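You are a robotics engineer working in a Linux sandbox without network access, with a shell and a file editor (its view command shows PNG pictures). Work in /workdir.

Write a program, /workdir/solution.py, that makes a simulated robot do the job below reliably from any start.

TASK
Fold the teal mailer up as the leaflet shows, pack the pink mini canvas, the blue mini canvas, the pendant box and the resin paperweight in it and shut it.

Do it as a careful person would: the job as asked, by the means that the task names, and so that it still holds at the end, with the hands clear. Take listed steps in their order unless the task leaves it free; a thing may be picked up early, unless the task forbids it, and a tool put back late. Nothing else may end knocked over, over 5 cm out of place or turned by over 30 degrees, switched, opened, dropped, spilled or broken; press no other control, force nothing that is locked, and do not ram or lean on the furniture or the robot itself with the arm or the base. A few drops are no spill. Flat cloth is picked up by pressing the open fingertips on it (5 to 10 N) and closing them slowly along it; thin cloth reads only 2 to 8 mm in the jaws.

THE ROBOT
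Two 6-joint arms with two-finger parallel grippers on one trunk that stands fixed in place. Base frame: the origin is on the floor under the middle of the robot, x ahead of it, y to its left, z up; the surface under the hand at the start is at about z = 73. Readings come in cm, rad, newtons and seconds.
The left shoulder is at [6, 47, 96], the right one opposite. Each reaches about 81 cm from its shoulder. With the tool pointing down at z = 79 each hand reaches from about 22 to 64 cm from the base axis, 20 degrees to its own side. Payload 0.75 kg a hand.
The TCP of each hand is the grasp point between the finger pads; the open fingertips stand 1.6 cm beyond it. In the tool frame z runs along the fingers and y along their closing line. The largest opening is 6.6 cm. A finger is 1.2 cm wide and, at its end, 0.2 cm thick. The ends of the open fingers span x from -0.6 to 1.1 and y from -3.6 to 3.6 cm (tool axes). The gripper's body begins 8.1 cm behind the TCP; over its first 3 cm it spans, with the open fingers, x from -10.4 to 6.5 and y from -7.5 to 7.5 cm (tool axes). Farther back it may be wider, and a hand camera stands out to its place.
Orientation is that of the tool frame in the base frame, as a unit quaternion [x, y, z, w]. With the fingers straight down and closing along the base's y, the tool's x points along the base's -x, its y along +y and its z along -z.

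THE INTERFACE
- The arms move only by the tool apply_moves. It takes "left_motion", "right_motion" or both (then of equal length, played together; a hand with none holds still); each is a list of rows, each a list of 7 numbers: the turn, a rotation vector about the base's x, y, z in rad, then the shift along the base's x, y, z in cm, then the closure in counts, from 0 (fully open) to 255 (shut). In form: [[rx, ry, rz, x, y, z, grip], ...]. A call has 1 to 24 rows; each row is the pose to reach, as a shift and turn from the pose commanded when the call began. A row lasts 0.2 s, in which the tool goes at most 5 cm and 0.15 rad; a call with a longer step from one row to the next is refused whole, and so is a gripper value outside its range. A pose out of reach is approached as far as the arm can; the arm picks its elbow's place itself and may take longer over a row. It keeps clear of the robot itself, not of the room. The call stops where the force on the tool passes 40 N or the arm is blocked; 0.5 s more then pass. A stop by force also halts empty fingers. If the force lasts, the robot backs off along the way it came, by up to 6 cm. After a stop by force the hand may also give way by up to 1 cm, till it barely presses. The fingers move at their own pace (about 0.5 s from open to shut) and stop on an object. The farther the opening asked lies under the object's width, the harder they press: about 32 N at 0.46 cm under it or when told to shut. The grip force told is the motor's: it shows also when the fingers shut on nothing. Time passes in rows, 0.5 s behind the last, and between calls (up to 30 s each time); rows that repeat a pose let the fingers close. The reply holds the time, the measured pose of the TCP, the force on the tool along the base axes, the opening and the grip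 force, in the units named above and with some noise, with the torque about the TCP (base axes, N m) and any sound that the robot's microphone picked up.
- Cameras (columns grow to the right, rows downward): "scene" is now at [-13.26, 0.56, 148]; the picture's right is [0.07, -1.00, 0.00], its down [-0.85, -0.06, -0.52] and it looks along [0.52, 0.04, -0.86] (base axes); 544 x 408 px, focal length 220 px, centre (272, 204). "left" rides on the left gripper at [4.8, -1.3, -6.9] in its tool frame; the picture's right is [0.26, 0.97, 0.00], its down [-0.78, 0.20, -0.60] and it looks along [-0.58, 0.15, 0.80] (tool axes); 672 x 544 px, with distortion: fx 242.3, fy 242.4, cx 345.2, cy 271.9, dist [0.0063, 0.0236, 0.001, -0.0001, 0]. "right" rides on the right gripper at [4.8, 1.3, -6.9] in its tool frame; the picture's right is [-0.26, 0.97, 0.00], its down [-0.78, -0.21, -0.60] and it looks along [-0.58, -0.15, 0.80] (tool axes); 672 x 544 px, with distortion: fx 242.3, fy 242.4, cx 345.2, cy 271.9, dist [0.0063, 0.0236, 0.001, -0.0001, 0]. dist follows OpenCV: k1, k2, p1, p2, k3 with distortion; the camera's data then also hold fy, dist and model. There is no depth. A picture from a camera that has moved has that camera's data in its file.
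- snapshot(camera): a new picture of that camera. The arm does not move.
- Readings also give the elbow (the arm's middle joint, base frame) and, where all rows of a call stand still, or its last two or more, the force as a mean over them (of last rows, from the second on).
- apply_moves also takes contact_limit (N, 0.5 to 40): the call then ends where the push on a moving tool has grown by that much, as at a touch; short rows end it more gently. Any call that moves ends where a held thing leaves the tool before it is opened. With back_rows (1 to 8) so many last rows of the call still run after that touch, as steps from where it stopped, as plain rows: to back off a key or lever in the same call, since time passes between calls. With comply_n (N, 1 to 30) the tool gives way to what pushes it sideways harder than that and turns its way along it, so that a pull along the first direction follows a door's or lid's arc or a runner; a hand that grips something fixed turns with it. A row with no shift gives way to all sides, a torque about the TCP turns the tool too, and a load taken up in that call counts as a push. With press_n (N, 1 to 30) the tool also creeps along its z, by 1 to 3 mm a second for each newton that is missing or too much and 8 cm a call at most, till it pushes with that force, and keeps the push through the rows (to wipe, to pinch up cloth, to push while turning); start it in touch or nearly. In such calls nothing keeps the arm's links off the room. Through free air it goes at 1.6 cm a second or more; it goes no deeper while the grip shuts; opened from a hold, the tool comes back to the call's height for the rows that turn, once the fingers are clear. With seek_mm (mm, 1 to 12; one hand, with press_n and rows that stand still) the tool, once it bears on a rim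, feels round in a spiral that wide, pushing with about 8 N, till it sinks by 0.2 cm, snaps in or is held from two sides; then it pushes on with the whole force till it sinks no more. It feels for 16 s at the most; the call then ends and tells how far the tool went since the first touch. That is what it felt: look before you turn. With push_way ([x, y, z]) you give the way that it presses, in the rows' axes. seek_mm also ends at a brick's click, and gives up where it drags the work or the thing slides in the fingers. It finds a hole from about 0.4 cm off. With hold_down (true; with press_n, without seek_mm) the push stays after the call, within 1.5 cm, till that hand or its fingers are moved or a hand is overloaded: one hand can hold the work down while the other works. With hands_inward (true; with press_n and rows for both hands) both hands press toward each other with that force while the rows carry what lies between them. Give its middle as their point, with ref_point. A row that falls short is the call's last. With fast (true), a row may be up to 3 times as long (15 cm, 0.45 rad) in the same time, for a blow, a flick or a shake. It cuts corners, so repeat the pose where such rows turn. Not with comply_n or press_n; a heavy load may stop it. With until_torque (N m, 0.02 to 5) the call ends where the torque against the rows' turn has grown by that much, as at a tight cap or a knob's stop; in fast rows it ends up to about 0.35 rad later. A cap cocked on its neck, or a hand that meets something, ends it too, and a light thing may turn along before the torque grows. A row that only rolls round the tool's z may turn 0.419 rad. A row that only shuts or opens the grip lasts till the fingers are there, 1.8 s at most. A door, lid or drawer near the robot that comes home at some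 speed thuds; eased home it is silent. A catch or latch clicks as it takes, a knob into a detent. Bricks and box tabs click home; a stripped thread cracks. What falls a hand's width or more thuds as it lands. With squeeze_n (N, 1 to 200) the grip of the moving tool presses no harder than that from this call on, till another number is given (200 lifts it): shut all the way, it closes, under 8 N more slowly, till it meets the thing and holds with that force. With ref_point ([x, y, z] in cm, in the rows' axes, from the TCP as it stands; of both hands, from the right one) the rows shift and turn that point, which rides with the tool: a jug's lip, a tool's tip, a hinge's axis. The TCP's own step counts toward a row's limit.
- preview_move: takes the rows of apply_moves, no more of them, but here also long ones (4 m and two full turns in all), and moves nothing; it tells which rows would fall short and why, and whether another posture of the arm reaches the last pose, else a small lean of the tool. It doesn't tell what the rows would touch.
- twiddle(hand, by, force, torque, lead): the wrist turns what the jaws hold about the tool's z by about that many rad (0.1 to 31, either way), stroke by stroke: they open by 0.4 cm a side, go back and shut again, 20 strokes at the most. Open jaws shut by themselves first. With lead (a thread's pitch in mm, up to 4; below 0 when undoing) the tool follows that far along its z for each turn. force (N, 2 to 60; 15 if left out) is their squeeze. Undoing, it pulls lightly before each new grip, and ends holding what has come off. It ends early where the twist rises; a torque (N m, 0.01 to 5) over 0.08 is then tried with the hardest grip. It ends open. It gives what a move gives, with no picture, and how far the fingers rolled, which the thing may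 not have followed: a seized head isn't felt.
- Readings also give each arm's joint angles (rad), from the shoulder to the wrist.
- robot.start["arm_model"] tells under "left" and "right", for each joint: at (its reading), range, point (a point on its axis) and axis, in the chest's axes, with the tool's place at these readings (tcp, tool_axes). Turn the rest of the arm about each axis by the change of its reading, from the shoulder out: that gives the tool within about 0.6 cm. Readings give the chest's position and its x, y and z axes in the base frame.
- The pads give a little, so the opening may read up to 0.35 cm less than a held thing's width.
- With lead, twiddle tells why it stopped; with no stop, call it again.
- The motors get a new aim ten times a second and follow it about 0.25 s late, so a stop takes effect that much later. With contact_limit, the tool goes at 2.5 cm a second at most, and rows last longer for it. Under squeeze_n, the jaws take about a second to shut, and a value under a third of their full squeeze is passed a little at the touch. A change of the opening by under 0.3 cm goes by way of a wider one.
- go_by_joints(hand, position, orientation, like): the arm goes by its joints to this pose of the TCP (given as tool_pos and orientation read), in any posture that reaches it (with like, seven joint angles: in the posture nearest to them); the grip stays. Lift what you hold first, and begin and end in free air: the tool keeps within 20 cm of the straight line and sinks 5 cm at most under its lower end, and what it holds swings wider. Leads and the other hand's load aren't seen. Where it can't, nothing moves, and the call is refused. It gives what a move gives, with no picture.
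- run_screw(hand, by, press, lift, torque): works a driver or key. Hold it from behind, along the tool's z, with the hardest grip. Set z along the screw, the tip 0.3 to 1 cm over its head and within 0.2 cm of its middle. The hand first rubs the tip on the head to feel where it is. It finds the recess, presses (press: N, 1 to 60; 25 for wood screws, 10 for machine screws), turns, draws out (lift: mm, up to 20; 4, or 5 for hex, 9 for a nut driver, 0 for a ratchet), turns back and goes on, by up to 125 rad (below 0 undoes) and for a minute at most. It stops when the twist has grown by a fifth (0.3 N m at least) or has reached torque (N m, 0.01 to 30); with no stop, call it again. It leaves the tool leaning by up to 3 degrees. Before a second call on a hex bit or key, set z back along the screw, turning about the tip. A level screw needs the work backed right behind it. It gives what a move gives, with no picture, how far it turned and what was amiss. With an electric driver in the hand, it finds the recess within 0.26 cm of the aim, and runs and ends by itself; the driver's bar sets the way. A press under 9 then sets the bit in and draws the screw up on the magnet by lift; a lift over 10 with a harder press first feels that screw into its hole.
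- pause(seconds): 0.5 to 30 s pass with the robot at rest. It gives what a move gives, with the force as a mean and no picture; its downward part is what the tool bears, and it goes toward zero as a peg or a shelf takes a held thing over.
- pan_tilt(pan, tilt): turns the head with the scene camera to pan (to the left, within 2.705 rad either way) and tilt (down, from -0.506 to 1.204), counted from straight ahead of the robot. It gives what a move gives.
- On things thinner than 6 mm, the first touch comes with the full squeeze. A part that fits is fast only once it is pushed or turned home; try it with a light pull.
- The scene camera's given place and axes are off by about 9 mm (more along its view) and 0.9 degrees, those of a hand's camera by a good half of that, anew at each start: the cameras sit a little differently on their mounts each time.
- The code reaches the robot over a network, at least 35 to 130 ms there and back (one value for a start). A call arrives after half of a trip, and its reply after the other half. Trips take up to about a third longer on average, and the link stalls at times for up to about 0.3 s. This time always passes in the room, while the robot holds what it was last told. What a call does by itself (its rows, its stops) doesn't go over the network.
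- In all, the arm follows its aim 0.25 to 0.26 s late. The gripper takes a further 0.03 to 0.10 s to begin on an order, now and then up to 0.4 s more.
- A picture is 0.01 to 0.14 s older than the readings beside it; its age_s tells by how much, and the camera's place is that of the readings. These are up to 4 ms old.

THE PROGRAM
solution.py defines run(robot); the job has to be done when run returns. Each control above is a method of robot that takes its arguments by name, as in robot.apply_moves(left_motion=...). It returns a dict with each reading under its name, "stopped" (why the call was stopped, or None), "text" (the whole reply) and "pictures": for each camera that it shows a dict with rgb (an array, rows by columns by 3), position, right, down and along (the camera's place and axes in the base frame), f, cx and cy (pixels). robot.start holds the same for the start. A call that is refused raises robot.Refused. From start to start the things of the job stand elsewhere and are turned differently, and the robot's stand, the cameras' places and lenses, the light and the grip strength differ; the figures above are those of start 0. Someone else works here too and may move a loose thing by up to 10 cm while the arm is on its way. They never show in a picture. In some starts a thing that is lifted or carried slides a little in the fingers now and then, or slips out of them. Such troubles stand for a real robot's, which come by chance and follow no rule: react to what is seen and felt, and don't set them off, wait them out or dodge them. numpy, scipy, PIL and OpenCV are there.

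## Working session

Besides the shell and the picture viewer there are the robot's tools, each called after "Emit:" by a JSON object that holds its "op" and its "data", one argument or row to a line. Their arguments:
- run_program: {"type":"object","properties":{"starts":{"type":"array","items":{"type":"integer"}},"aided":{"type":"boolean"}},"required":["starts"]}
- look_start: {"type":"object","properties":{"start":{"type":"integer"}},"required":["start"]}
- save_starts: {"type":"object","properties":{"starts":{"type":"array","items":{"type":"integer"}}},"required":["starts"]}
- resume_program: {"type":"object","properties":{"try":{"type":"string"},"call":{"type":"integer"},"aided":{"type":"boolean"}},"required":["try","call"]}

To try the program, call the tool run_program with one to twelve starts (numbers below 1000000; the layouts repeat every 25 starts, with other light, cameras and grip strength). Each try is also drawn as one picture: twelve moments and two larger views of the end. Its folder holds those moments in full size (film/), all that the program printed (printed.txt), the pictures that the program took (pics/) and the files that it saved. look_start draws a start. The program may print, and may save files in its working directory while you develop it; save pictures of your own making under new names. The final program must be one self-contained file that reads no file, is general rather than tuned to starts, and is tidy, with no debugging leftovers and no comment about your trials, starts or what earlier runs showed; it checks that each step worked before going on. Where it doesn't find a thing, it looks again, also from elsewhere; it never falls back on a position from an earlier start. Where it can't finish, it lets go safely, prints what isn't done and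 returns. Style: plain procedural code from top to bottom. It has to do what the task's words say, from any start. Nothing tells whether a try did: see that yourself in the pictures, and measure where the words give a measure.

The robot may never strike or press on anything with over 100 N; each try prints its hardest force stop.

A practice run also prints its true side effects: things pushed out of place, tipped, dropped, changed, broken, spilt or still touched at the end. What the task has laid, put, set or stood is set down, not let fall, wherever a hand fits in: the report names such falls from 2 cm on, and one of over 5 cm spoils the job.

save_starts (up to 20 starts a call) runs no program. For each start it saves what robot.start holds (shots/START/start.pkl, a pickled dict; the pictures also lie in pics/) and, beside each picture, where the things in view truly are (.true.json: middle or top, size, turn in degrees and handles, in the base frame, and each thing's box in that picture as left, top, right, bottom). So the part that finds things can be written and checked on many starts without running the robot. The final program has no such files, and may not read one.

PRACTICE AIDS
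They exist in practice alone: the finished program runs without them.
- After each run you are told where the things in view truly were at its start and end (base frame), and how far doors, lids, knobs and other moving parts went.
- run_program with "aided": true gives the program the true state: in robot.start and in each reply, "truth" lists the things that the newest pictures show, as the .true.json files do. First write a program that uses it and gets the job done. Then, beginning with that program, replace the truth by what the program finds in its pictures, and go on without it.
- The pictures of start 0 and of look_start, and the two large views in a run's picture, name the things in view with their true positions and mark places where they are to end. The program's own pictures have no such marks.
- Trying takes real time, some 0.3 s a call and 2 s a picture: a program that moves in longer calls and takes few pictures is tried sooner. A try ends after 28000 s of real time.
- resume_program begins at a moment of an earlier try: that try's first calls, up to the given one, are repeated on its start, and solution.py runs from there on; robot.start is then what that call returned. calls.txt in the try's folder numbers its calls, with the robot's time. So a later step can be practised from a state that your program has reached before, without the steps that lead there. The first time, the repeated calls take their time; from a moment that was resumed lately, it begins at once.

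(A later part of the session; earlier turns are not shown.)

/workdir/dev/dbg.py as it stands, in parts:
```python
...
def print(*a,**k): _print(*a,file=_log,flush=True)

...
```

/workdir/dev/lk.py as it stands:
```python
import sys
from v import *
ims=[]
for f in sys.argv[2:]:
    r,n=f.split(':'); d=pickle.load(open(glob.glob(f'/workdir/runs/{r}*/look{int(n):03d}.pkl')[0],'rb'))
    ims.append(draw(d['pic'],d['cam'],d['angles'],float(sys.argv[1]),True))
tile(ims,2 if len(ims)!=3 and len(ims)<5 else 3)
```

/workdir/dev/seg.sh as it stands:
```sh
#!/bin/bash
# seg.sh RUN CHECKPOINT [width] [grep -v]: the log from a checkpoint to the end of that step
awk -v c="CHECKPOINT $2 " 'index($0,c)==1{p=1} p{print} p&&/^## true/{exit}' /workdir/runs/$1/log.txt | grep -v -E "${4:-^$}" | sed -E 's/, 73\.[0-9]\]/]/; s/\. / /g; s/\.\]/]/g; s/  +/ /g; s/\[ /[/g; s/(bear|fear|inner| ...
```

```bash
cd /workdir/runs; for s in 2 3 4 18; do echo "=== $s"; ../dev/seg.sh 084_start$s close_side_R0 170 'settle|^[<>]|travel<|leave_lid' | sed -E 's/<close_side|<press_home|<go_on//; s/(wing|bear|fear|outer)L-?[0-9]+//g' | head -24; done
```

```text
=== 2
CHECKPOINT close_side_R0 262 t 573.9
264 look41 l ok 144/171 err [0.78 0.25] 1.9 outerR30(30) back77(76) tw[0.3 0.8 0.4] sh[-0.1 -0 -0.2] 0.3s
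268 look42 r ok 214/251 err [0.78 0.24] 1.9 back77 lid-2 tw[3 0.5 -3.4] sh[0.7 0.7 -0.4] 0.2s
 269 t587 hold_lid r [-9.2 9.3 12.1] e0.5 F[-6 -15 6] w6.59 | [41.2, 29.3] y86 t0 back76  
 271 t589 pinch<hold_lid r [-8.8 9 12.5] e0.2 F[3 12 0] w0.18 | [41.1, 29.4] y87 t0 back76  
 272 t590 lean_lid r [-8.6 7.3 13 ] e1.1 F[-8 -15 11] w0.18 | [41.1, 29.6] y87 t0  
273 look43 l ok 155/175 err [0.91 0.34] 1.5 outerR31 back83 lid-0(0) tw[0.1 0.4 0.3] sh[-0 -0 -0.2] 0.2s
 274 t592 roll_side l [22.7 3.4 2.4] e0.4 F[3 0 4] w0.00 | [41.1, 29.6] y87 t0  bearR81  outerR30
 275 t594 roll_side l [15 4 8.9] e0.5 F[-1 0 -8] w0.00 | [41.1, 29.6] y87 t0  bearR84 fearR79 innerR4 outerR60 topR4
 276 t596 roll_side l [8.5 4.3 7.3] e0.8 F[2 5 10] w0.00 | [41.1, 29.6] y87 t0 back83  bearR112 fearR98 innerR9 outerR93 topR28
 277 t598 roll_side l [8.7 4.3 6.6] e0.5 F[0 2 5] w5.18 | [41.2, 29.5] y86 t0 back83  bearR106 fearR100 innerR12 outerR92 topR49
 278 t603 roll_side l [8.2 4.3 4.4] e0.7 F[0 -4 16] w4.78 | [41.3, 29.5] y86 t0 back83  bearR90 fearR91 innerR98 outerR90 topR32
 279 t605 roll_side l [7.6 4 3.1] e1.9 F[-0 -8 31] w3.47 | [41.3, 29.5] y86 t0 back82  bearR89 fearR89 innerR108 outerR89 topR30
 280 t607 roll_side l [7.8 4 2.8] e2.6 F[4 -18 29] w3.23 | [41.3, 29.5] y86 t0 back82  bearR89 fearR89 innerR110 outerR90 topR32
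 281 t609 roll_side l [8.1 4 2.4] e2.1 F[2 -16 24] w2.59 | [41.3, 29.6] y86 t0 back82  bearR90 fearR89 innerR115 outerR90 topR37
 282 t611 lean_lid r [-8.6 5.7 13.2] e1.4 F[-9 -10 9] w0.18 | [41.3, 29.7] y87 t0 back88  bearR90 fearR90 innerR120 lid4 outerR90 topR46
 283 t613 unpinch l [8.3 4.3 2 ] e1.6 F[-1 -5 0] w3.04 | [41.2, 29.8] y87 t0 back89  bearR90 fearR89 innerR109 lid3 outerR89 topR46
 286 t617 close_side l [11.2 4.9 8.6] e1.8 F[-1 1 -8] w3.01 | [40.7, 34.2, 76.5] y87 t20 back86 bearR89 fearR89 front79 innerR105 outerR89 topR43
287 look44 l ok 25/42 err [1.28 -4.17] 1.5 outerR78(89) topR6(43) innerR-0(105) back85(86) tw[-0 0.1 -0 ] sh[0 -0 -0] 1.6s
## 287 close_side_R -> False t617 wall943 M[41.98 30.03] 88 back85  bearR90  fearR90 front76  outerR78 topR6
## true back86  bearR89  fearR89 front79 innerR105  outerR89 topR43
=== 3
CHECKPOINT close_side_R0 202 t 486.4
205 look29 l ok 72/134 err [2.29 -0.08] 4.8 back78(76) outerR24(24) tw[-1.3 2.4 -1.1] sh[-0 -0 0] 1.2s
208 look30 r ok 168/256 err [2.27 -0.09] 4.8 back78 lid-2 tw[5.1 0.9 -1 ] sh[3.5 1.2 -0.4] 1.1s
 209 t502 hold_lid r [-9.2 8.6 12.1] e0.5 F[-6 -15 6] w6.60 | [41.7, 29.5] y83 t0  bearR80
 211 t505 pinch<hold_lid r [-8.8 8.5 12.5] e0.2 F[6 16 -4] w0.21 | [41.6, 29.4] y83 t0  bearR80
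 212 t506 lean_lid r [-8.8 7.1 12.9] e1.0 F[-6 -13 10] w0.21 | [41.6, 29.5] y83 t0  lid2 
213 look31 l ok 91/183 err [2.95 0.76] 7.0 back83 lid-2(2) outerR28 tw[0.9 1.6 -0.6] sh[-0 -0 -0.1] 1.1s
 214 t508 roll_side l [23 3.2 1.9] e0.3 F[-5 -2 5] w0.00 | [41.6, 29.5] y83 t0  bearR80 lid2 outerR24
 215 t510 roll_side l [14.6 4.4 8.7] e0.2 F[-3 0 -9] w0.00 | [41.8, 29.4] y82 t0  bearR82 fearR82 innerR5 lid2 outerR59 topR6 
 216 t512 roll_side l [8.6 4.5 7.1] e0.8 F[2 8 10] w0.00 | [42.3, 28.8] y79 t0 back81  bearR114 fearR109 innerR2 lid2 outerR93 topR7 
 217 t514 roll_side l [9.5 4.2 6.3] e1.4 F[7 8 5] w5.04 | [43.0, 28.3] y77 t4 back79  bearR149 fearR136 innerR7 lid8 outerR98 topR31 
 STOP 218 stopped in row 17 (left hand): the force on the tool passed its limit at 40 N (the readings are from after the stop); the commande
 218 t518 roll_side l [7.9 4.6 6.6] e3.1 F[10 -2 6] w4.26 | [43.2, 28.2] y76 t0 back76  bearR138 fearR128 innerR11 lid6 outerR98 topR64 
 STOP 219 stopped in row 6 (left hand): the force on the tool passed its limit at 50 N (the readings are from after the stop); the commanded
 219 t520 roll_side l [7.8 4.6 6.5] e5.1 F[1 1 6] w4.21 | [43.2, 28.2] y76 t0 back76  bearR140 fearR131 innerR13 lid6 outerR99 topR64 
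 STOP 220 stopped in row 6 (left hand): the force on the tool passed its limit at 49 N (the readings are from after the stop); the commanded
 220 t521 roll_side l [7.4 4.6 6.4] e5.8 F[0 1 6] w3.08 | [43.2, 28.2] y76 t0 back76  bearR137 fearR131 innerR12 lid6 outerR98 topR66 
 221 t523 roll_side l [7.2 4.5 6.6] e0.3 F[-2 -0 4] w0.00 | [43.2, 28.2] y76 t0 back77  bearR90 fearR104 innerR10 lid5 outerR85 topR73 
 222 t524 lean_lid r [-9.3 6.2 13.1] e1.2 F[-10 -17 11] w0.23 | [43.1, 28.4] y75 t0 back85  bearR89 fearR105 innerR9 lid5 outerR86 topR72 
 223 t525 unpinch l [7.9 4.4 6.7] e0.6 F[-0 4 4] w2.92 | [43.1, 28.4] y75 t0 back85  bearR125 fearR116 innerR10 lid6 outerR92 topR69 
 STOP 226 stopped in row 3 (left hand): the force on the tool passed its limit at 45 N (the readings are from after the stop); the commanded
 226 t530 close_side l [8 4.3 6.8] e2.9 F[-14 4 5] w2.99 | [43.2, 28.2] y76 t0 back84 bearR90 fearR104 front72 innerR15 outerR90 topR62
227 look32 l FAIL 27/120 err [1.35 2.06] 14.0 outerR-2(90) topR0(62) innerR0(15) back85(84) tw[-1.4 2.4 -1.6] sh[0 0 -0.5] 2.1s
229 look33 l ok 89/191 err [-2 -0.87] 5.5 outerR82 topR1(40) innerR1(10) back89(84) tw[-1.4 2.5 -0.3] sh[0 0 -0.1] 2.3s
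=== 4
CHECKPOINT close_side_R0 310 t 619.0
312 look46 l ok 132/177 err [-0.22 -0.53] -0.8 back73(73) outerR27(27) tw[0 -2 0.2] sh[0 0.1 -0.4] 0.2s
316 look47 r ok 188/257 err [-0.22 -0.53] -0.8 lid2 back72 tw[-0.1 0.3 2.7] sh[-0.5 0.4 1.2] 0.2s
 317 t633 hold_lid r [-9.3 9.4 12.1] e0.4 F[-6 -16 5] w6.60 | [40.5, 28.0] y91 t0 back73  
 319 t636 pinch<hold_lid r [-8.7 9.7 12.2] e0.3 F[8 16 -2] w0.19 | [40.3, 28.1] y92 t0 back72  
 320 t637 lean_lid r [-8.5 6.9 12.9] e1.0 F[-10 -14 10] w0.19 | [40.3, 28.2] y92 t0  lid3 
321 look48 l ok 147/181 err [-0.32 -0.68] -1.5 lid2(3) back85 outerR27 tw[0.4 -1.1 0.4] sh[0 -0 -0.6] 0.1s
 322 t638 roll_side l [22.9 3 2 ] e0.2 F[-3 -1 5] w0.00 | [40.3, 28.2] y92 t0  lid3  outerR27
 323 t640 roll_side l [14.7 4.6 8.6] e0.4 F[-3 1 -9] w0.00 | [40.1, 28.2] y93 t0  bearR85 fearR83 innerR4 lid3 outerR64 topR5
 324 t642 roll_side l [8.4 4.7 6.8] e0.6 F[-13 8 9] w0.00 | [40.3, 28.1] y92 t0 back84  bearR109 fearR99 innerR11 lid3 outerR92 topR66
 325 t644 roll_side l [8.2 4.6 7.6] e1.1 F[-1 3 28] w5.05 | [40.3, 28.1] y92 t0 back84  bearR86 fearR89 innerR18 lid2 outerR70 topR85
 STOP 326 stopped in row 19 (left hand): the force on the tool passed its limit at 41 N (the readings are from after the stop); the commande
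 326 t648 roll_side l [8.1 4.5 5.9] e2.2 F[-3 3 2] w4.46 | [40.3, 28.1] y92 t0 back85  bearR87 fearR96 innerR18 lid2 outerR73 topR86
 STOP 327 stopped in row 5 (left hand): the force on the tool passed its limit at 51 N (the readings are from after the stop); the commanded
 327 t650 roll_side l [8.1 4.5 5.9] e4.8 F[-2 2 3] w4.40 | [40.4, 28.1] y92 t0 back85  bearR87 fearR87 innerR20 lid2 outerR71 topR86
 STOP 328 stopped in row 5 (left hand): the force on the tool passed its limit at 50 N (the readings are from after the stop); the commanded
 328 t651 roll_side l [8.2 4.5 6 ] e5.3 F[-2 2 1] w5.08 | [40.4, 28.2] y92 t0 back85  bearR86 fearR85 innerR20 lid2 outerR66 topR86
 329 t658 roll_side l [8.8 4.5 6.3] e0.7 F[4 4 10] w2.20 | [40.4, 28.1] y93 t0 back85  bearR84 fearR84 innerR5 lid2 outerR55 topR103
 330 t659 lean_lid r [-8.6 5.1 13 ] e1.3 F[-13 -16 12] w0.22 | [40.7, 28.2] y94 t0 back86  bearR84 fearR83 innerR5 lid6 outerR52 topR104
 331 t660 unpinch l [8.5 4.4 6.2] e0.4 F[-2 3 3] w3.01 | [40.5, 28.3] y96 t0 back87  bearR84 fearR85 innerR18 lid6 outerR52 topR94 
 TEXT 332 ["right hand out of reach, approached as far as the arm can: row 1 (row 1: the arm can't take that pose from this posture; short by 0.0 cm and 0.052 rad)"]
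 STOP 334 stopped in row 4 (left hand): the force on the tool passed its limit at 51 N (the readings are from after the stop); the commanded
 334 t665 close_side l [8.3 4.5 6.3] e3.2 F[-12 4 2] w3.01 | [40.5, 28.3] y96 t0 back84 bearR83 fearR83 front85 innerR22 outerR52 topR90
335 look49 l FAIL 17/53 err [-0.52 -0.68] -5.5 outerR87(52) topR-1(90) innerR-1(22) back86(84) tw[0 0 0.2] sh[0 0 -0] 1.8s
=== 18
CHECKPOINT close_side_R0 254 t 570.0
256 look37 l ok 88/108 err [0.95 0.44] 1.4 outerR36(32) back80(77) tw[-2.2 0.4 0.2] sh[-0.1 -0 0 ] 0.3s
259 look38 r ok 136/260 err [0.93 0.44] 1.4 back80 lid1 tw[-0.3 2.3 1.3] sh[2.5 0.1 0.2] 1.2s
 260 t584 hold_lid r [-9.1 7.6 12.3] e0.4 F[-6 -15 7] w6.60 | [40.8, 28.7] y86 t0   wingR62
 263 t587 pinch<hold_lid r [-9 8 12.2] e0.4 F[3 7 -3] w0.19 | [40.2, 28.9] y87 t0  lid2  wingR62
 264 t588 lean_lid r [-8.9 7 12.3] e0.4 F[-8 -14 8] w0.19 | [40.0, 29.2] y87 t1  lid2  wingR62
265 look39 l ok 115/143 err [1.37 0.3 ] 1.8 outerR36 back85 lid1(2) tw[-1.5 -0.8 0.5] sh[0 -0 -0.3] 0.2s
 266 t590 roll_side l [22.8 3.2 3.3] e0.3 F[2 1 6] w0.00 | [40.0, 29.2] y87 t1  lid2  outerR32
 267 t592 roll_side l [15 4.1 9.1] e0.5 F[-2 0 -8] w0.00 | [40.0, 29.2] y87 t1  bearR85 fearR82 innerR4 lid2 outerR59 topR4 wingR62
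 268 t594 roll_side l [9.1 4.4 7.1] e1.3 F[4 13 12] w0.00 | [40.3, 29.0] y87 t0 back85  bearR119 fearR102 innerR-4 lid3 outerR92 topR6 wingR90
 269 t596 roll_side l [10.9 4.2 6.1] e2.7 F[2 20 2] w4.90 | [40.9, 28.8] y88 t2  bearR149 fearR115 innerR-8 lid5 outerR94 topR12  wingR114
 STOP 270 stopped in row 16 (left hand): the force on the tool passed its limit at 40 N (the readings are from after the stop); the commande
 270 t600 roll_side l [10.3 4.1 6.5] e3.6 F[4 3 6] w4.56 | [41.1, 28.5] y86 t0 back85  bearR131 fearR114 lid3 outerR93 topR81 wingR138
 STOP 271 stopped in row 6 (left hand): the force on the tool passed its limit at 50 N (the readings are from after the stop); the commanded
 271 t602 roll_side l [10.1 4.1 6.5] e5.3 F[2 2 4] w4.10 | [41.2, 28.5] y87 t0 back85  bearR126 fearR111 lid3 outerR92 topR81 wingR136
 STOP 272 stopped in row 5 (left hand): the force on the tool passed its limit at 50 N (the readings are from after the stop); the commanded
 272 t603 roll_side l [9.9 4 6.4] e5.3 F[1 3 4] w3.42 | [41.2, 28.5] y87 t0 back85  bearR109 fearR107 lid2 outerR92 topR82 wingR131
 273 t605 roll_side l [9.8 4 6.4] e0.1 F[3 1 1] w0.00 | [41.3, 28.6] y87 t0 back84  bearR88 fearR87 innerR6 lid3 outerR79 topR83 wingR106
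 274 t606 lean_lid r [-9.1 4.9 12.2] e0.4 F[-10 -17 8] w0.20 | [41.2, 29.1] y87 t0 back84  bearR88 fearR88 innerR6 lid10 outerR81 topR85 wingR119
 275 t608 unpinch l [10.2 4 6.5] e0.3 F[-4 4 4] w2.92 | [41.1, 29.0] y87 t0 back85  bearR102 fearR99 lid9 outerR91 topR79 wingR140
 STOP 278 stopped in row 3 (left hand): the force on the tool passed its limit at 48 N (the readings are from after the stop); the commanded
 278 t613 close_side l [10.2 3.8 6.5] e3.0 F[-10 2 5] w2.89 | [41.2, 28.9] y88 t0 back82 bearR92 fearR91 front82 outerR90 topR66 wingR116
279 look40 l ok 24/39 err [-0.71 -8.88] 2.5 outerR39(89) back86(82) topR1(66) innerR0(1) tw[-0.1 -0.2 -0.1] sh[0 0 -0] 1.6s
## 279 close_side_R -> False t613 wall974 M[40.49 20.02] 91 back86  bearR90  fearR90 front84  outerR39
```

```bash
cd /workdir/runs; f() { echo "=== $1 $2"; o=L; [ $2 = L ] && o=R; ../dev/seg.sh 084_start$1 close_side_${2}0 160 'settle|^[<>]|travel<|leave_lid|hold_lid' | sed -E "s/<close_side|<press_home|<go_on//; s/(wing|bear|fear|outer|inner|top)$o-?[0-9]+//g" | awk '/^CHECK|look/{print} /lean_lid/{p=1} p&&!/look/{print}' | head -$3; }; f 0 L 19; f 22 L 19; f 16 L 14; f 0 R 14; f 22 R 14
```

```text
=== 0 L
CHECKPOINT close_side_L0 348 t 718.5
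350 look51 l ok 45/84 err [0.3 0.33] -3.8 tw[-1.3 -1.4 -0.8] sh[-0 -0 0] 0.9s
357 look52 l ok 80/98 err [-0.09 -0.15] -3.5 tw[0.1 2.2 -0.2] sh[-0 -0 0] 0.1s
359 look53 l ok 78/119 err [0.32 2.24] -3.2 outerL32(26) back84 tw[-0.7 1.8 0.7] sh[-0 -0 0] 1.2s
365 look54 r ok 139/236 err [0.33 2.23] -3.1 back85 lid3 tw[-0.4 0.7 0.7] sh[-1.3 1.8 0.5] 1.0s
 369 t764 lean_lid r [8.7 6.5 12.8] e0.9 F[-8 -9 13] w0.21 | [40.8, 29.2] y-126 t0   lid2  
370 look55 l ok 90/130 err [0.58 2.24] -3.0 outerL33 back84 lid4(2) tw[1.1 1 0.4] sh[0 -0 -0] 0.9s
 371 t767 roll_side l [-23.1 3.2 3.2] e0.5 F[-1 -1 4] w0.00 | [40.8, 29.2] y-126 t0 back86   lid2  
 372 t769 roll_side l [-14.9 4.1 9 ] e0.4 F[17 5 -4] w0.00 | [40.8, 29.1] y-127 t0 bearL83  innerL3  lid3 outerL49 topL4 
 373 t771 roll_side l [-8.1 4.2 7.1] e0.4 F[3 1 5] w0.00 | [40.8, 29.1] y-127 t0 bearL89  fearL89 innerL3 lid3 outerL84 topL4 
 374 t773 roll_side l [-8.5 4.1 6.7] e0.5 F[-11 0 5] w5.15 | [40.8, 29.1] y-126 t0 bearL90  fearL90 innerL11 lid3 outerL90 topL15 
 375 t778 roll_side l [-9.4 5.2 6.8] e3.4 F[-16 9 31] w4.26 | [41.0, 29.1] y-127 t1 bearL89  fearL89 innerL5 lid4 outerL88 topL40 
 STOP 376 stopped in row 3 (left hand): the force on the tool passed its limit at 40 N (the readings are from after the stop); the commanded
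 376 t779 roll_side l [-9.9 5.2 6.3] e5.3 F[6 4 -1] w3.59 | [41.0, 29.1] y-127 t0 bearL88  fearL88 lid3 outerL76 topL83 
 377 t782 roll_side l [-12.1 5.8 4.5] e4.4 F[-4 10 26] w2.83 | [41.0, 29.1] y-127 t0 bearL82  fearL82 innerL-10 lid3 outerL45 topL120 
 378 t783 roll_side l [-11.7 5.3 3.3] e3.1 F[4 10 12] w0.00 | [41.0, 29.0] y-126 t0 bearL78  fearL79 innerL-6 lid3 outerL27 topL125 
 379 t784 unpinch l [-12.8 5.2 3.4] e4.0 F[9 17 16] w2.69 | [40.9, 28.9] y-126 t1 bearL85  fearL87 innerL-12 lid2 outerL31 topL131 
 382 t789 close_side l [-6 4.3 7.1] e4.2 F[-2 1 -8] w2.99 | [37.4, 20.9] y-115 t0 bearL77 fearL78 innerL2 outerL26 topL71 
383 look56 l ok 54/126 err [1.69 4.96] -2.2 outerL81(26) topL41(71) innerL53(2) back89 tw[-1.1 -1.8 0.1] sh[0 0 0.1] 1.8s
=== 22 L
CHECKPOINT close_side_L0 240 t 537.4
242 look33 l ok 41/60 err [0.15 -0.25] 0.4 tw[1 0.5 -0.1] sh[0 0 -0] 1.0s
250 look34 l ok 72/93 err [1.04 1.07] 1.5 tw[4.1 -5.8 0.3] sh[-0 -0 0.1] 0.2s
252 look35 l ok 73/107 err [-0.33 -0.37] 0.1 back85 outerL16(20) tw[2.3 -0.2 -1 ] sh[0.1 0.1 -0.2] 1.2s
258 look36 r ok 150/217 err [-0.33 -0.36] 0.1 back86 lid5 tw[-2.3 -0.4 0.5] sh[1 -0.9 0.3] 1.2s
 262 t585 lean_lid r [8.7 6.5 12.7] e0.8 F[0 3 7] w0.18 | [40.7, 27.8] y-130 t1     
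263 look37 l ok 66/100 err [-0.9 -0.84] -1.0 back86 lid3(1) outerL14 tw[1.9 -0.3 0.4] sh[0 0 -0.1] 1.2s
 264 t588 roll_side l [-22.6 3.1 1.1] e0.3 F[-19 -1 7] w0.00 | [40.7, 27.7] y-130 t2 bearL80  innerL-2  lid2 outerL2  topL-3 t
 265 t590 roll_side l [-14.7 4.4 8.9] e0.2 F[17 2 -7] w0.00 | [40.7, 27.7] y-131 t1 bearL80  fearL71 lid2 outerL11 
 266 t592 roll_side l [-8.2 4.6 7.3] e0.5 F[3 2 5] w0.00 | [40.7, 27.7] y-131 t1 back87 bearL80  fearL71 lid2 outerL11 
 267 t594 roll_side l [-8.3 4.6 7 ] e0.5 F[-12 0 6] w5.17 | [40.8, 27.7] y-131 t1 back87 bearL80  fearL71 lid2 outerL11 
 268 t599 roll_side l [-8.4 4.7 4.1] e0.6 F[-5 2 6] w4.32 | [40.8, 27.7] y-131 t1 back87 bearL80  fearL71 lid2 outerL11 
 269 t601 roll_side l [-8.6 4.5 1.9] e0.4 F[-4 1 4] w3.07 | [40.8, 27.7] y-131 t0 back87 bearL66  fearL71 lid2 outerL11 
 270 t603 roll_side l [-9.5 4.6 1.4] e0.3 F[-11 1 6] w3.04 | [41.0, 27.6] y-132 t0 back87 bearL56  fearL71 lid2 outerL9  
 271 t604 roll_side l [-9.6 4.7 1.5] e0.4 F[-9 1 6] w0.00 | [41.0, 27.6] y-132 t0 back87 bearL65  fearL71 lid2 outerL11  
 272 t606 unpinch l [-9.5 4.6 1.5] e0.3 F[-11 0 6] w2.99 | [41.1, 27.6] y-132 t0 back87 bearL57  fearL71 lid2 outerL9  
 275 t610 close_side l [-9.8 4.4 9.3] e0.4 F[-2 1 -8] w2.99 | [41.2, 27.6] y-133 t0 back87 bearL59 fearL71 front86 outerL10
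276 look38 l ok 105/157 err [0.2 0.02] 2.0 back86(87) outerL12(10) topL-4(-1) innerL-3(-1) tw[0.4 1.5 0.2] sh[-0 -0 -0.1] 1.5s
## 276 close_side_L -> False t610 wall953 M[41.4 27.62] -131 back86 bearL90  fearL90  front87 innerL-3  lid3 outerL12  topL-4 topR
=== 16 L
CHECKPOINT close_side_L0 269 t 588.6
271 look39 l ok 50/93 err [0.28 0.09] -1.7 tw[-0.5 -1.5 -0.4] sh[-0 -0 0] 1.1s
279 look40 l ok 77/91 err [0.04 -0.05] -0.9 tw[-0.3 -0.4 -0.1] sh[-0 -0 0.1] 0.2s
281 look41 l ok 85/142 err [0.11 0.14] -0.5 back87 outerL35(31) tw[-2.6 0.6 0.2] sh[-0 -0 0.1] 1.3s
287 look42 r ok 151/216 err [0.11 0.14] -0.5 back88 lid3 tw[1.1 0.3 -0 ] sh[0.2 -1.5 0 ] 1.1s
 292 t640 lean_lid r [8.9 6.5 12.9] e1.0 F[5 9 1] w0.22 | [39.9, 29.2] y-128 t2   lid2  
293 look43 l ok 79/160 err [0.4 -0.08] -0.7 back86 lid2(2) outerL33 tw[-0.9 0.9 0.2] sh[0 -0 0.1] 1.1s
 294 t642 roll_side l [-22.8 3 3.1] e0.2 F[3 1 5] w0.00 | [39.9, 29.1] y-128 t3   lid3 outerL31  
 295 t644 roll_side l [-14.9 4.3 8.8] e0.3 F[17 3 -6] w0.00 | [39.9, 29.1] y-128 t3 bearL85  innerL3  lid3 outerL61 topL4 
 296 t646 roll_side l [-8.6 4.5 7.6] e1.0 F[6 5 8] w0.00 | [39.8, 29.1] y-128 t3 bearL90  fearL90 innerL10 lid3 outerL90 topL30 
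 297 t648 roll_side l [-8.5 4.5 6.9] e0.5 F[-12 1 5] w5.21 | [39.8, 29.1] y-128 t3 bearL90  fearL90 innerL10 lid3 outerL90 topL52 
 298 t653 roll_side l [-8.3 4.7 4.3] e0.6 F[-6 0 7] w4.35 | [39.9, 29.0] y-128 t3 back85 bearL89 fearL89 innerL40 lid3 outerL88 topL96 
 299 t656 roll_side l [-8.2 4.5 1.9] e0.4 F[-5 -0 5] w3.08 | [39.9, 29.0] y-128 t3 back85 bearL89 fearL89 innerL60 lid3 outerL89 topL96 
 300 t657 roll_side l [-8.7 4.8 1.7] e1.1 F[-16 -4 10] w3.16 | [40.1, 29.0] y-129 t2 back85 bearL89 fearL89 innerL64 lid2 outerL89 topL96 
=== 0 R
CHECKPOINT close_side_R0 308 t 652.6
310 look47 l ok 156/185 err [-0.96 -0.12] -2.2 outerR17(12) back72(73) tw[0.7 0 -0.9] sh[0.1 0 0.1] 0.1s
314 look48 r ok 197/249 err [-0.95 -0.12] -2.1 back74 lid0 tw[-0.7 -0.9 1.6] sh[-2.1 0.5 -0 ] 0.2s
 319 t670 lean_lid r [-8.7 7.2 12.6] e0.8 F[-11 -14 7] w0.18 | [41.8, 28.7] y93 t1  
320 look49 l ok 172/197 err [-1.26 -0.49] -2.3 outerR11 back84 lid1(0) tw[1.6 0.3 -0.2] sh[-0 -0 -0.5] 0.1s
 321 t672 roll_side l [22.9 3 1.1] e0.1 F[-3 -2 6] w0.00 | [41.8, 28.7] y93 t1  bearR79 outerR12
 322 t674 roll_side l [14.8 4.3 9 ] e0.3 F[-2 2 -7] w0.00 | [42.0, 28.4] y95 t2  bearR84 fearR80 innerR10 outerR57 topR10 
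 323 t677 roll_side l [7.9 4.6 6.9] e0.2 F[-10 3 9] w0.00 | [42.0, 28.4] y95 t0 back84  bearR95 fearR94 innerR12 outerR91 topR46 
 324 t678 roll_side l [8.4 4.7 6.5] e0.3 F[4 0 6] w5.22 | [42.0, 28.5] y95 t0 back83  bearR88 fearR88 innerR7 outerR83 topR66 
 325 t683 roll_side l [8.4 4.6 3.7] e0.4 F[6 -1 8] w4.30 | [42.0, 28.6] y95 t0 back83  bearR89 fearR90 innerR72 outerR88 topR61 
 STOP 326 stopped in row 7 (left hand): the held thing left the tool; the commanded pose is now the measured one
 326 t685 roll_side l [8.7 4.6 1.6] e0.4 F[-0 0 -0] w3.15 | [42.0, 28.6] y95 t0 back82  bearR89 fearR89 innerR98 lid2 outerR89 topR56 
 STOP 327 stopped in row 2 (left hand): the held thing left the tool; the commanded pose is now the measured one
 327 t686 roll_side l [8.8 4.6 1.6] e0.9 F[-5 3 -0] w2.94 | [42.0, 28.6] y95 t0 back82  bearR89 fearR89 innerR100 lid2 outerR89 topR56 
=== 22 R
CHECKPOINT close_side_R0 209 t 485.7
211 look29 l ok 92/127 err [0.48 -0.49] 0.2 back74(77) outerR26(28) tw[-0.7 -0.9 0.8] sh[-0 0 -0.2] 0.1s
215 look30 r ok 182/258 err [0.47 -0.49] 0.1 back75 lid4 tw[0.8 -1.2 -2.8] sh[1.1 -0.3 0.9] 0.2s
 219 t502 lean_lid r [-8.6 6.9 12.9] e1.1 F[-8 -14 9] w0.18 | [40.3, 28.8] y88 t0  
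220 look31 l ok 105/131 err [0.62 -0.31] 0.8 back87 lid2(1) outerR28 tw[-0.3 -1.1 0.3] sh[0 -0 -0.5] 0.1s
 221 t504 roll_side l [22.7 3.1 1.7] e0.4 F[-7 -3 6] w0.00 | [40.3, 28.8] y88 t0   outerR28
 222 t506 roll_side l [15 4.4 9 ] e0.5 F[-3 1 -10] w0.00 | [40.2, 28.9] y89 t0  bearR86 fearR83 innerR4 outerR62 topR5
 223 t508 roll_side l [8.3 4.7 7.3] e0.6 F[4 4 10] w0.00 | [40.5, 28.6] y86 t0 back88  bearR90 fearR91 innerR12 outerR90 topR49
 224 t510 roll_side l [8.7 4.5 7.1] e0.8 F[-1 1 16] w5.12 | [40.5, 28.6] y87 t0 back88  bearR89 fearR88 innerR6 outerR81 topR69
 225 t514 roll_side l [8.5 4.5 3.7] e0.5 F[6 -2 7] w4.34 | [40.5, 28.6] y87 t0 back88  bearR89 fearR89 innerR50 outerR88 topR84
 226 t516 roll_side l [8.7 4.7 1.6] e0.4 F[5 -1 7] w3.07 | [40.5, 28.6] y87 t0 back88  bearR89 fearR90 innerR70 outerR89 topR86
 227 t518 roll_side l [9.5 4.8 1.2] e0.3 F[6 -8 6] w3.12 | [40.5, 28.7] y87 t0 back88  bearR89 fearR89 innerR77 outerR89 topR87
 228 t519 roll_side l [9.8 4.8 1.2] e0.3 F[2 -4 10] w0.83 | [40.5, 28.8] y87 t0 back87  bearR90 fearR90 innerR111 lid2 outerR90 topR70
 229 t521 lean_lid r [-8.6 5.2 12.9] e1.6 F[-13 -17 9] w0.21 | [40.8, 29.1] y89 t0 back88  bearR90 fearR90 innerR110 lid6 outerR90 topR70
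```

```bash
cd /workdir/dev; python3 lk.py 1 084_start0:55 084_start22:37 084_start3:31 084_start16:43 084_start14:32 084_start18:39 && python3 -c "
from PIL import Image; print(Image.open('m.png').size)"; cat v.py
```

```text
from u import *
exec(open('/workdir/dev/p_head.py').read())
exec(open('/workdir/dev/p_model.py').read())
exec(open('/workdir/dev/p_see.py').read())
def draw(pic,cam,ang,sc=1.0,allp=False):
    im=cv2.resize(pic['rgb'],None,fx=sc,fy=sc,interpolation=cv2.INTER_CUBIC)
    rim,uv,n=outline_in(pic,cam,ang); off,f=find_edges(channels(pic),uv,n,3)
    if allp:
        sh=fold(ang); P,al,face=rim_points(sh,cam[:3,3],RIM)
        for u in project(pic,cam,P): 
            if abs(u).max()<2000: cv2.circle(im,tuple(((u+.5)*sc).astype(int)),1,(80,80,255),-1)
    for u,o,ok in zip(uv,off,f): cv2.circle(im,tuple(((u+.5)*sc).astype(int)),1,(255,255,0) if ok and abs(o)<1.3 else (255,0,0),-1)
    return im
def mpose(c,yaw): return pose(Rot.from_euler('z',yaw,degrees=True).as_matrix(),[c[0],c[1],73.0])
def tile(ims,cols,f='/workdir/dev/m.png'):
    w=max(i.shape[1] for i in ims);h=max(i.shape[0] for i in ims); W=np.zeros((h*((len(ims)+cols-1)//cols),w*cols,3),np.uint8)
    for k,i in enumerate(ims): W[k//cols*h:k//cols*h+i.shape[0],k%cols*w:k%cols*w+i.shape[1]]=i
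    Image.fromarray(W).save(f)
exec(open('/workdir/dev/p_finger.py').read())
exec(open('/workdir/dev/p_arm.py').read())
def scat(x,y,c=None,title='',size=(320,300),line=False):
    im=np.full((size[1],size[0],3),255,np.uint8); x=np.array(x,float); y=np.array(y,float)
    def rng(a): lo,hi=min(a.min(),0),max(a.max(),0); m=(hi-lo)*.08+1e-6; return lo-m,hi+m
    (x0,x1),(y0,y1)=rng(x),rng(y); P=lambda a,b:(int((a-x0)/(x1-x0)*size[0]),int((y1-b)/(y1-y0)*size[1]))
    cv2.line(im,P(x0,0),P(x1,0),(160,160,160)); cv2.line(im,P(0,y0),P(0,y1),(160,160,160))
    for i in range(len(x)):
        col={-1:(0,0,255),0:(0,160,0),1:(255,0,0)}[0 if c is None else int(c[i])]; cv2.circle(im,P(x[i],y[i]),2,col,-1)
        if line and i: cv2.line(im,P(x[i-1],y[i-1]),P(x[i],y[i]),(200,200,200))
    cv2.putText(im,f'{title} x[{x.min():.2f},{x.max():.2f}] y[{y.min():.2f},{y.max():.2f}]',(2,12),0,0.42,(0,0,0)); im[:,-1]=0; im[-1]=0
    return imTraceback (most recent call last):
  File "/workdir/dev/lk.py", line 6, in <module>
    ims.append(draw(d['pic'],d['cam'],d['angles'],float(sys.argv[1]),True))
               ~~~~^^^^^^^^^^^^^^^^^^^^^^^^^^^^^^^^^^^^^^^^^^^^^^^^^^^^^^^
  File "/workdir/dev/v.py", line 7, in draw
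    rim,uv,n=outline_in(pic,cam,ang); off,f=find_edges(channels(pic),uv,n,3)
             ~~~~~~~~~~^^^^^^^^^^^^^
  File "<string>", line 186, in outline_in
KeyError: 'bright'
```

View /workdir/dev/m.png

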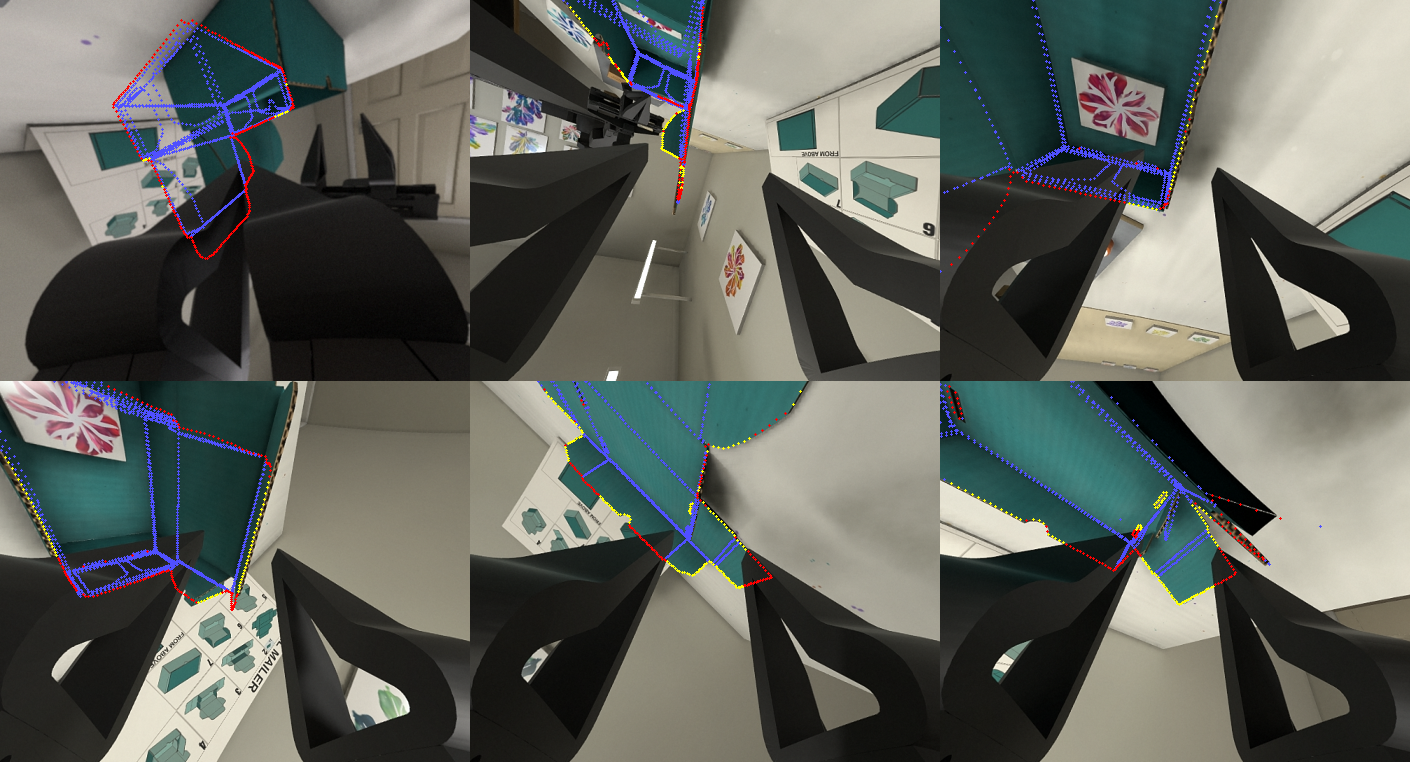

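```bash
cd /workdir/dev; sed -i 's/    rim,uv,n=outline_in(pic,cam,ang)/    channels(pic); rim,uv,n=outline_in(pic,cam,ang)/' v.py; python3 lk.py 1 084_start0:55 084_start22:37 084_start3:31 084_start16:43 084_start14:32 084_start18:39
```

```text
(no output)
```

View /workdir/dev/m.png

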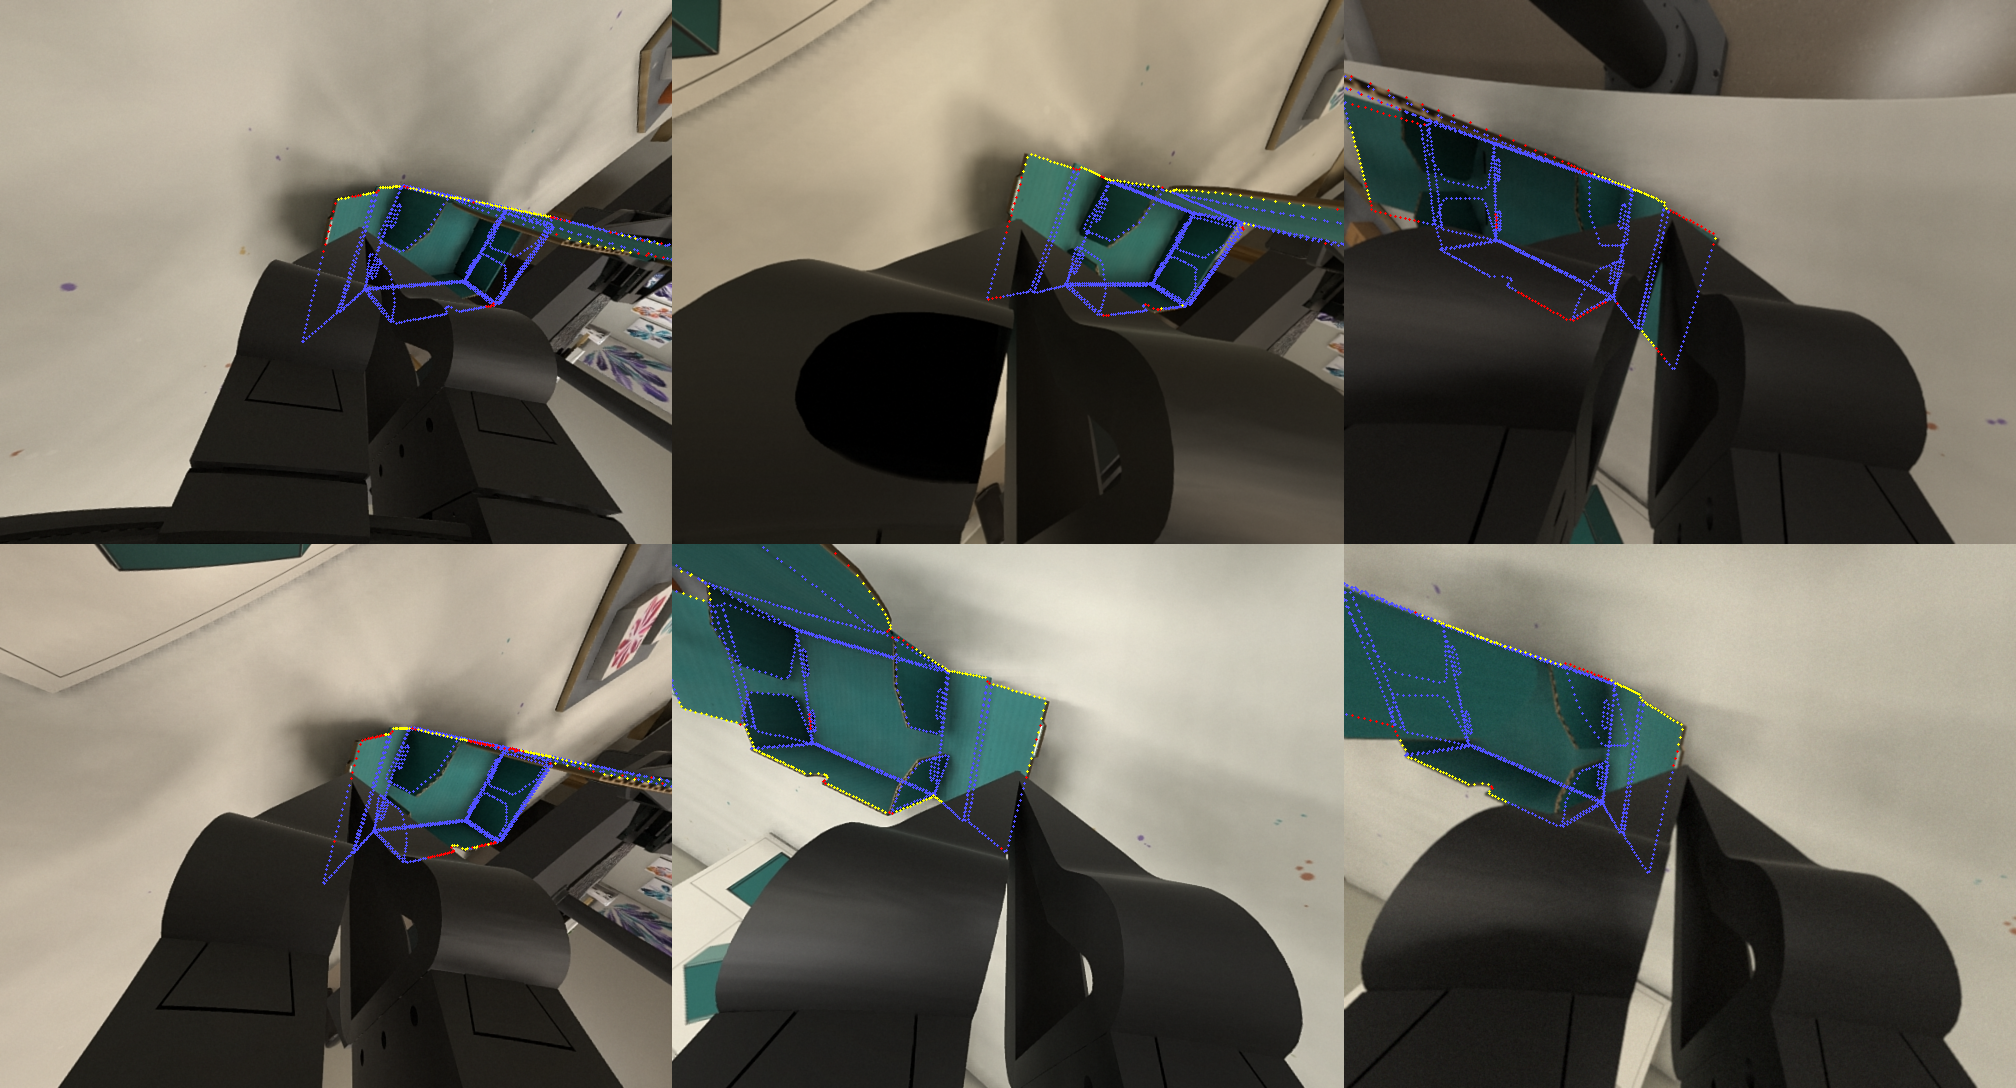

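```bash
cd /workdir/runs; for s in 8 9 20; do echo "=== $s"; ../dev/seg.sh 084_start$s fold_front0 150 'settle|^[<>] [0-9]* (come_to|find|drag)|travel<|<drag|drag<|lift_off' | awk '/lift_edge_front$|lift_edge_front [0-9]/{p=1} p' | sed -E 's/<fold_front|<lift_edge//; s/F\[[^]]*\]//; s/^ ([0-9]+) t[0-9]+/\1/; s/\| \[[^]]*\] y-?[0-9]+ t[0-9]+//' | awk '/lift_edge l/{printf "[%s %s %s] ", $(NF-2),$(NF-1),$NF; next} {print}' | grep -v '^[0-9]* press_down' | tail -22; done
```

```text
=== 8
> 110 lift_edge_front 4.9
112 look22 l ok 124/144 err [-0.02 0.3 ] -0.2 front2(1) tw[0.5 0.4 0.1] sh[-0 -0 -0.1] 0.1s
[e0.2 w5.97 front2] [e0.5 w5.96 front7] [e0.7 w5.92 front10] [e0.9 w5.91 front14] [e1.1 w5.88 front17] [e1.4 w5.83 front22] [e1.6 w5.74 front28] [e1.5 w5.05 front32] [e1.6 w4.58 front37] [e1.7 w4.58 front45] [e0.6 w6.57 front17] 129 look23 l ok 130/137 err [0.02 0.25] -0.0 front17(17) tw[0.1 0.1 -0 ] sh[0 -0 -0.1] 0.2s
< 129 lift_edge_front -> True t201 wall326 M[36.12 36.15] -4 
> 129 take_flap_front -1
131 look24 l ok 239/272 err [-0.03 0.54] -0.1 front17(17) tw[0.9 -1.3 -2 ] sh[0 -0 -0.3] 0.1s
132 take_flap l [-2.3 -10.6 3.4] e0.1  w6.57  front17
133 take_flap l [-2.3 -6.8 3.4] e0.2  w6.57  front17
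134 take_flap l [-2.4 -8.1 2.6] e0.2  w0.26  front26
135 take_flap l [-2.5 -7.9 2.3] e0.1  w0.27  front25
< 135 take_flap_front -> True t210 wall340 M[36.07 36.44] -4 
 STOP 136 stopped in row 14 (left hand): the held thing left the tool; the commanded pose is now the measured one
136 bend l [-2.6 -6.1 3.6] e12.9  w0.00  front19
138 bend l [-2.6 -6.1 2.4] e0.7  w0.00  front19
139 bend<leave_front l [-2.4 -5.7 2.8] e0.3  w0.00  front19
140 bend<leave_flap l [-2.7 -5.9 2.5] e0.6  w0.00  front19
141 unpinch<leave_flap l [-2.6 -6 2.6] e0.6  w4.50  front19
142 leave_flap<leave_front l [-2.2 -6.6 9.4] e0.4  w4.50  front19
143 look25 l FAIL 66/174 err [-0.53 -4.46] 3.9 front121(19) tw[3.4 -1 -0.3] sh[-0 0 -0.1] 1.5s
145 look26 l ok 242/270 err [-0.1 0.03] 0.6 front19(19) tw[-0.9 0.2 -0.1] sh[-0 -0 -0.1] 0.3s
## 145 fold_front -> False t251 wall382 M[36.5 40.93] -7 front19
## true front19
=== 9
> 69 lift_edge_front 4.9
71 look14 l ok 135/148 err [-0.03 -0.1 ] -0.7 front-0(0) tw[0.3 0.1 0.1] sh[-0 -0 -0.1] 0.1s
[] e0.1 w6.12] [e0.3 w6.10 front6] [e0.4 w6.06 front9] [e0.5 w6.04 front13] [e0.6 w6.02 front17] [e0.7 w5.97 front22] [e0.5 w4.10 front7] [e0.5 w6.59 front7] 85 look15 l ok 169/180 err [-0.08 -0.1 ] -0.5 front6(7) tw[0 0.2 0 ] sh[-0 -0 -0.1] 0.2s
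< 85 lift_edge_front -> False t124 wall199 M[39.02 32.9 ] -14 
> 85 lift_edge_front 4.9
87 look16 l ok 128/143 err [-0.07 -0.08] -0.5 front7(7) tw[0.3 0.2 0 ] sh[-0 -0 0] 0.1s
[e0.1 w6.12 front7] [e0.3 w6.06 front13] [e0.4 w6.02 front16] [e0.5 w5.99 front20] [e0.6 w5.95 front24] [e0.7 w5.87 front29] [e0.7 w5.21 front30] [e1.0 w4.60 front30]  STOP 99 stopped in row 3 (left hand): the held thing left the tool; the commanded pose is now the measured one
[e1.2 w4.46 front11] [e0.7 w6.57 front11] 103 look17 l ok 155/165 err [-0.11 -0.18] -0.4 front11(11) tw[0.1 -0 0 ] sh[-0 -0 -0.1] 0.2s
< 103 lift_edge_front -> True t150 wall241 M[39.39 34.42] -13 
> 103 take_flap_front -1
105 look18 l ok 241/269 err [-0.4 0.16] -0.0 front11(11) tw[-0.2 -1.9 -1.8] sh[0 -0 0.4] 0.1s
106 take_flap l [-2.4 -10.7 3.5] e0.2  w6.57  front11
107 take_flap l [-2.4 -7 3.4] e0.3  w6.57  front11
108 take_flap l [-2.3 -8.1 2.5] e0.2  w0.00  front12
109 take_flap l [-2.3 -7.8 2.2] e0.2  w0.00  front12
110 unpinch<take_flap l [-2.3 -7.6 2.4] e0.5  w6.46  front12
111 take_flap l [-2.5 -11.4 6.9] e0.3  w6.59  front12
112 look19 l ok 237/273 err [-0.45 -0.13] -0.6 front12(12) tw[-0 -0.9 -0.7] sh[-0 -0 0.3] 0.2s
< 112 take_flap_front -> False t163 wall257 M[40.05 38.07] -14 
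## 112 fold_front -> False t163 wall257 M[40.05 38.07] -14 front12
## true front12
=== 20
< 84 lift_edge_front -> False t118 wall195 M[38.84 41.61] -172 
> 84 lift_edge_front 4.9
86 look16 l ok 111/124 err [-0.19 -0.05] -0.4 front1(0) tw[-0.6 0.1 -0 ] sh[0 0 -0] 0.1s
[0.1] e0.2 w5.73] [e0.5 w5.71 front5] [e0.6 w5.69 front8] [e0.7 w5.63 front11] [e0.7 w5.53 front14]  STOP 97 stopped in row 2 (left hand): the force on the tool passed its limit at 40 N (the readings are from after the stop); the commanded
[] e0.8 w5.45] [7.1] e0.3 w6.55] 101 look17 l ok 119/122 err [-0.19 0.11] -1.0 front2(1) tw[-0.3 0.4 0 ] sh[-0 0 0] 0.2s
< 101 lift_edge_front -> False t138 wall230 M[38.91 41.01] -172 
> 101 lift_edge_front 4.9
103 look18 l ok 111/122 err [-0.22 0.02] -1.0 front2(1) tw[-0.5 0 -0 ] sh[0 0 0] 0.1s
[e0.4 w4.50 front2] [e0.7 w4.50 front6] [e0.8 w4.49 front8] [e0.8 w4.43 front10] [e0.9 w4.43 front14] [e0.9 w4.42 front17] [e1.1 w4.42 front22] [e1.1 w4.41 front29] [e1.3 w4.39 front37] [e0.9 w4.10 front15] [e0.4 w6.60 front15] 120 look19 l ok 100/104 err [-0.21 0.05] -0.1 front15(15) tw[0.3 0.2 -0 ] sh[-0 0 0] 0.1s
< 120 lift_edge_front -> True t159 wall268 M[38.89 37.85] -172 
> 120 take_flap_front 1
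122 look20 l ok 170/198 err [-0.88 -0.43] -0.3 front14(15) tw[-0.2 -2 1.4] sh[0 0 0] 0.1s
123 take_flap l [-2.4 -10.6 3.3] e0.1  w6.60  front15
124 take_flap l [-2.6 -7 3.5] e0.4  w6.60  front15
125 take_flap l [-2.5 -8.1 2.5] e0.2  w0.00  front16
126 take_flap l [-2.3 -7.8 2 ] e0.3  w0.00  front16
127 unpinch<take_flap l [-2.3 -7.4 2.2] e0.5  w6.40  front16
128 take_flap l [-2.5 -11.9 7.2] e0.4  w6.60  front16
129 look21 l ok 161/173 err [-0.83 -0.17] -0.5 front15(16) tw[0.1 -0.9 0.7] sh[-0 0 0.1] 0.2s
< 129 take_flap_front -> False t170 wall285 M[38.67 33.13] -173 
## 129 fold_front -> False t170 wall285 M[38.67 33.13] -173 front15
## true front16
```

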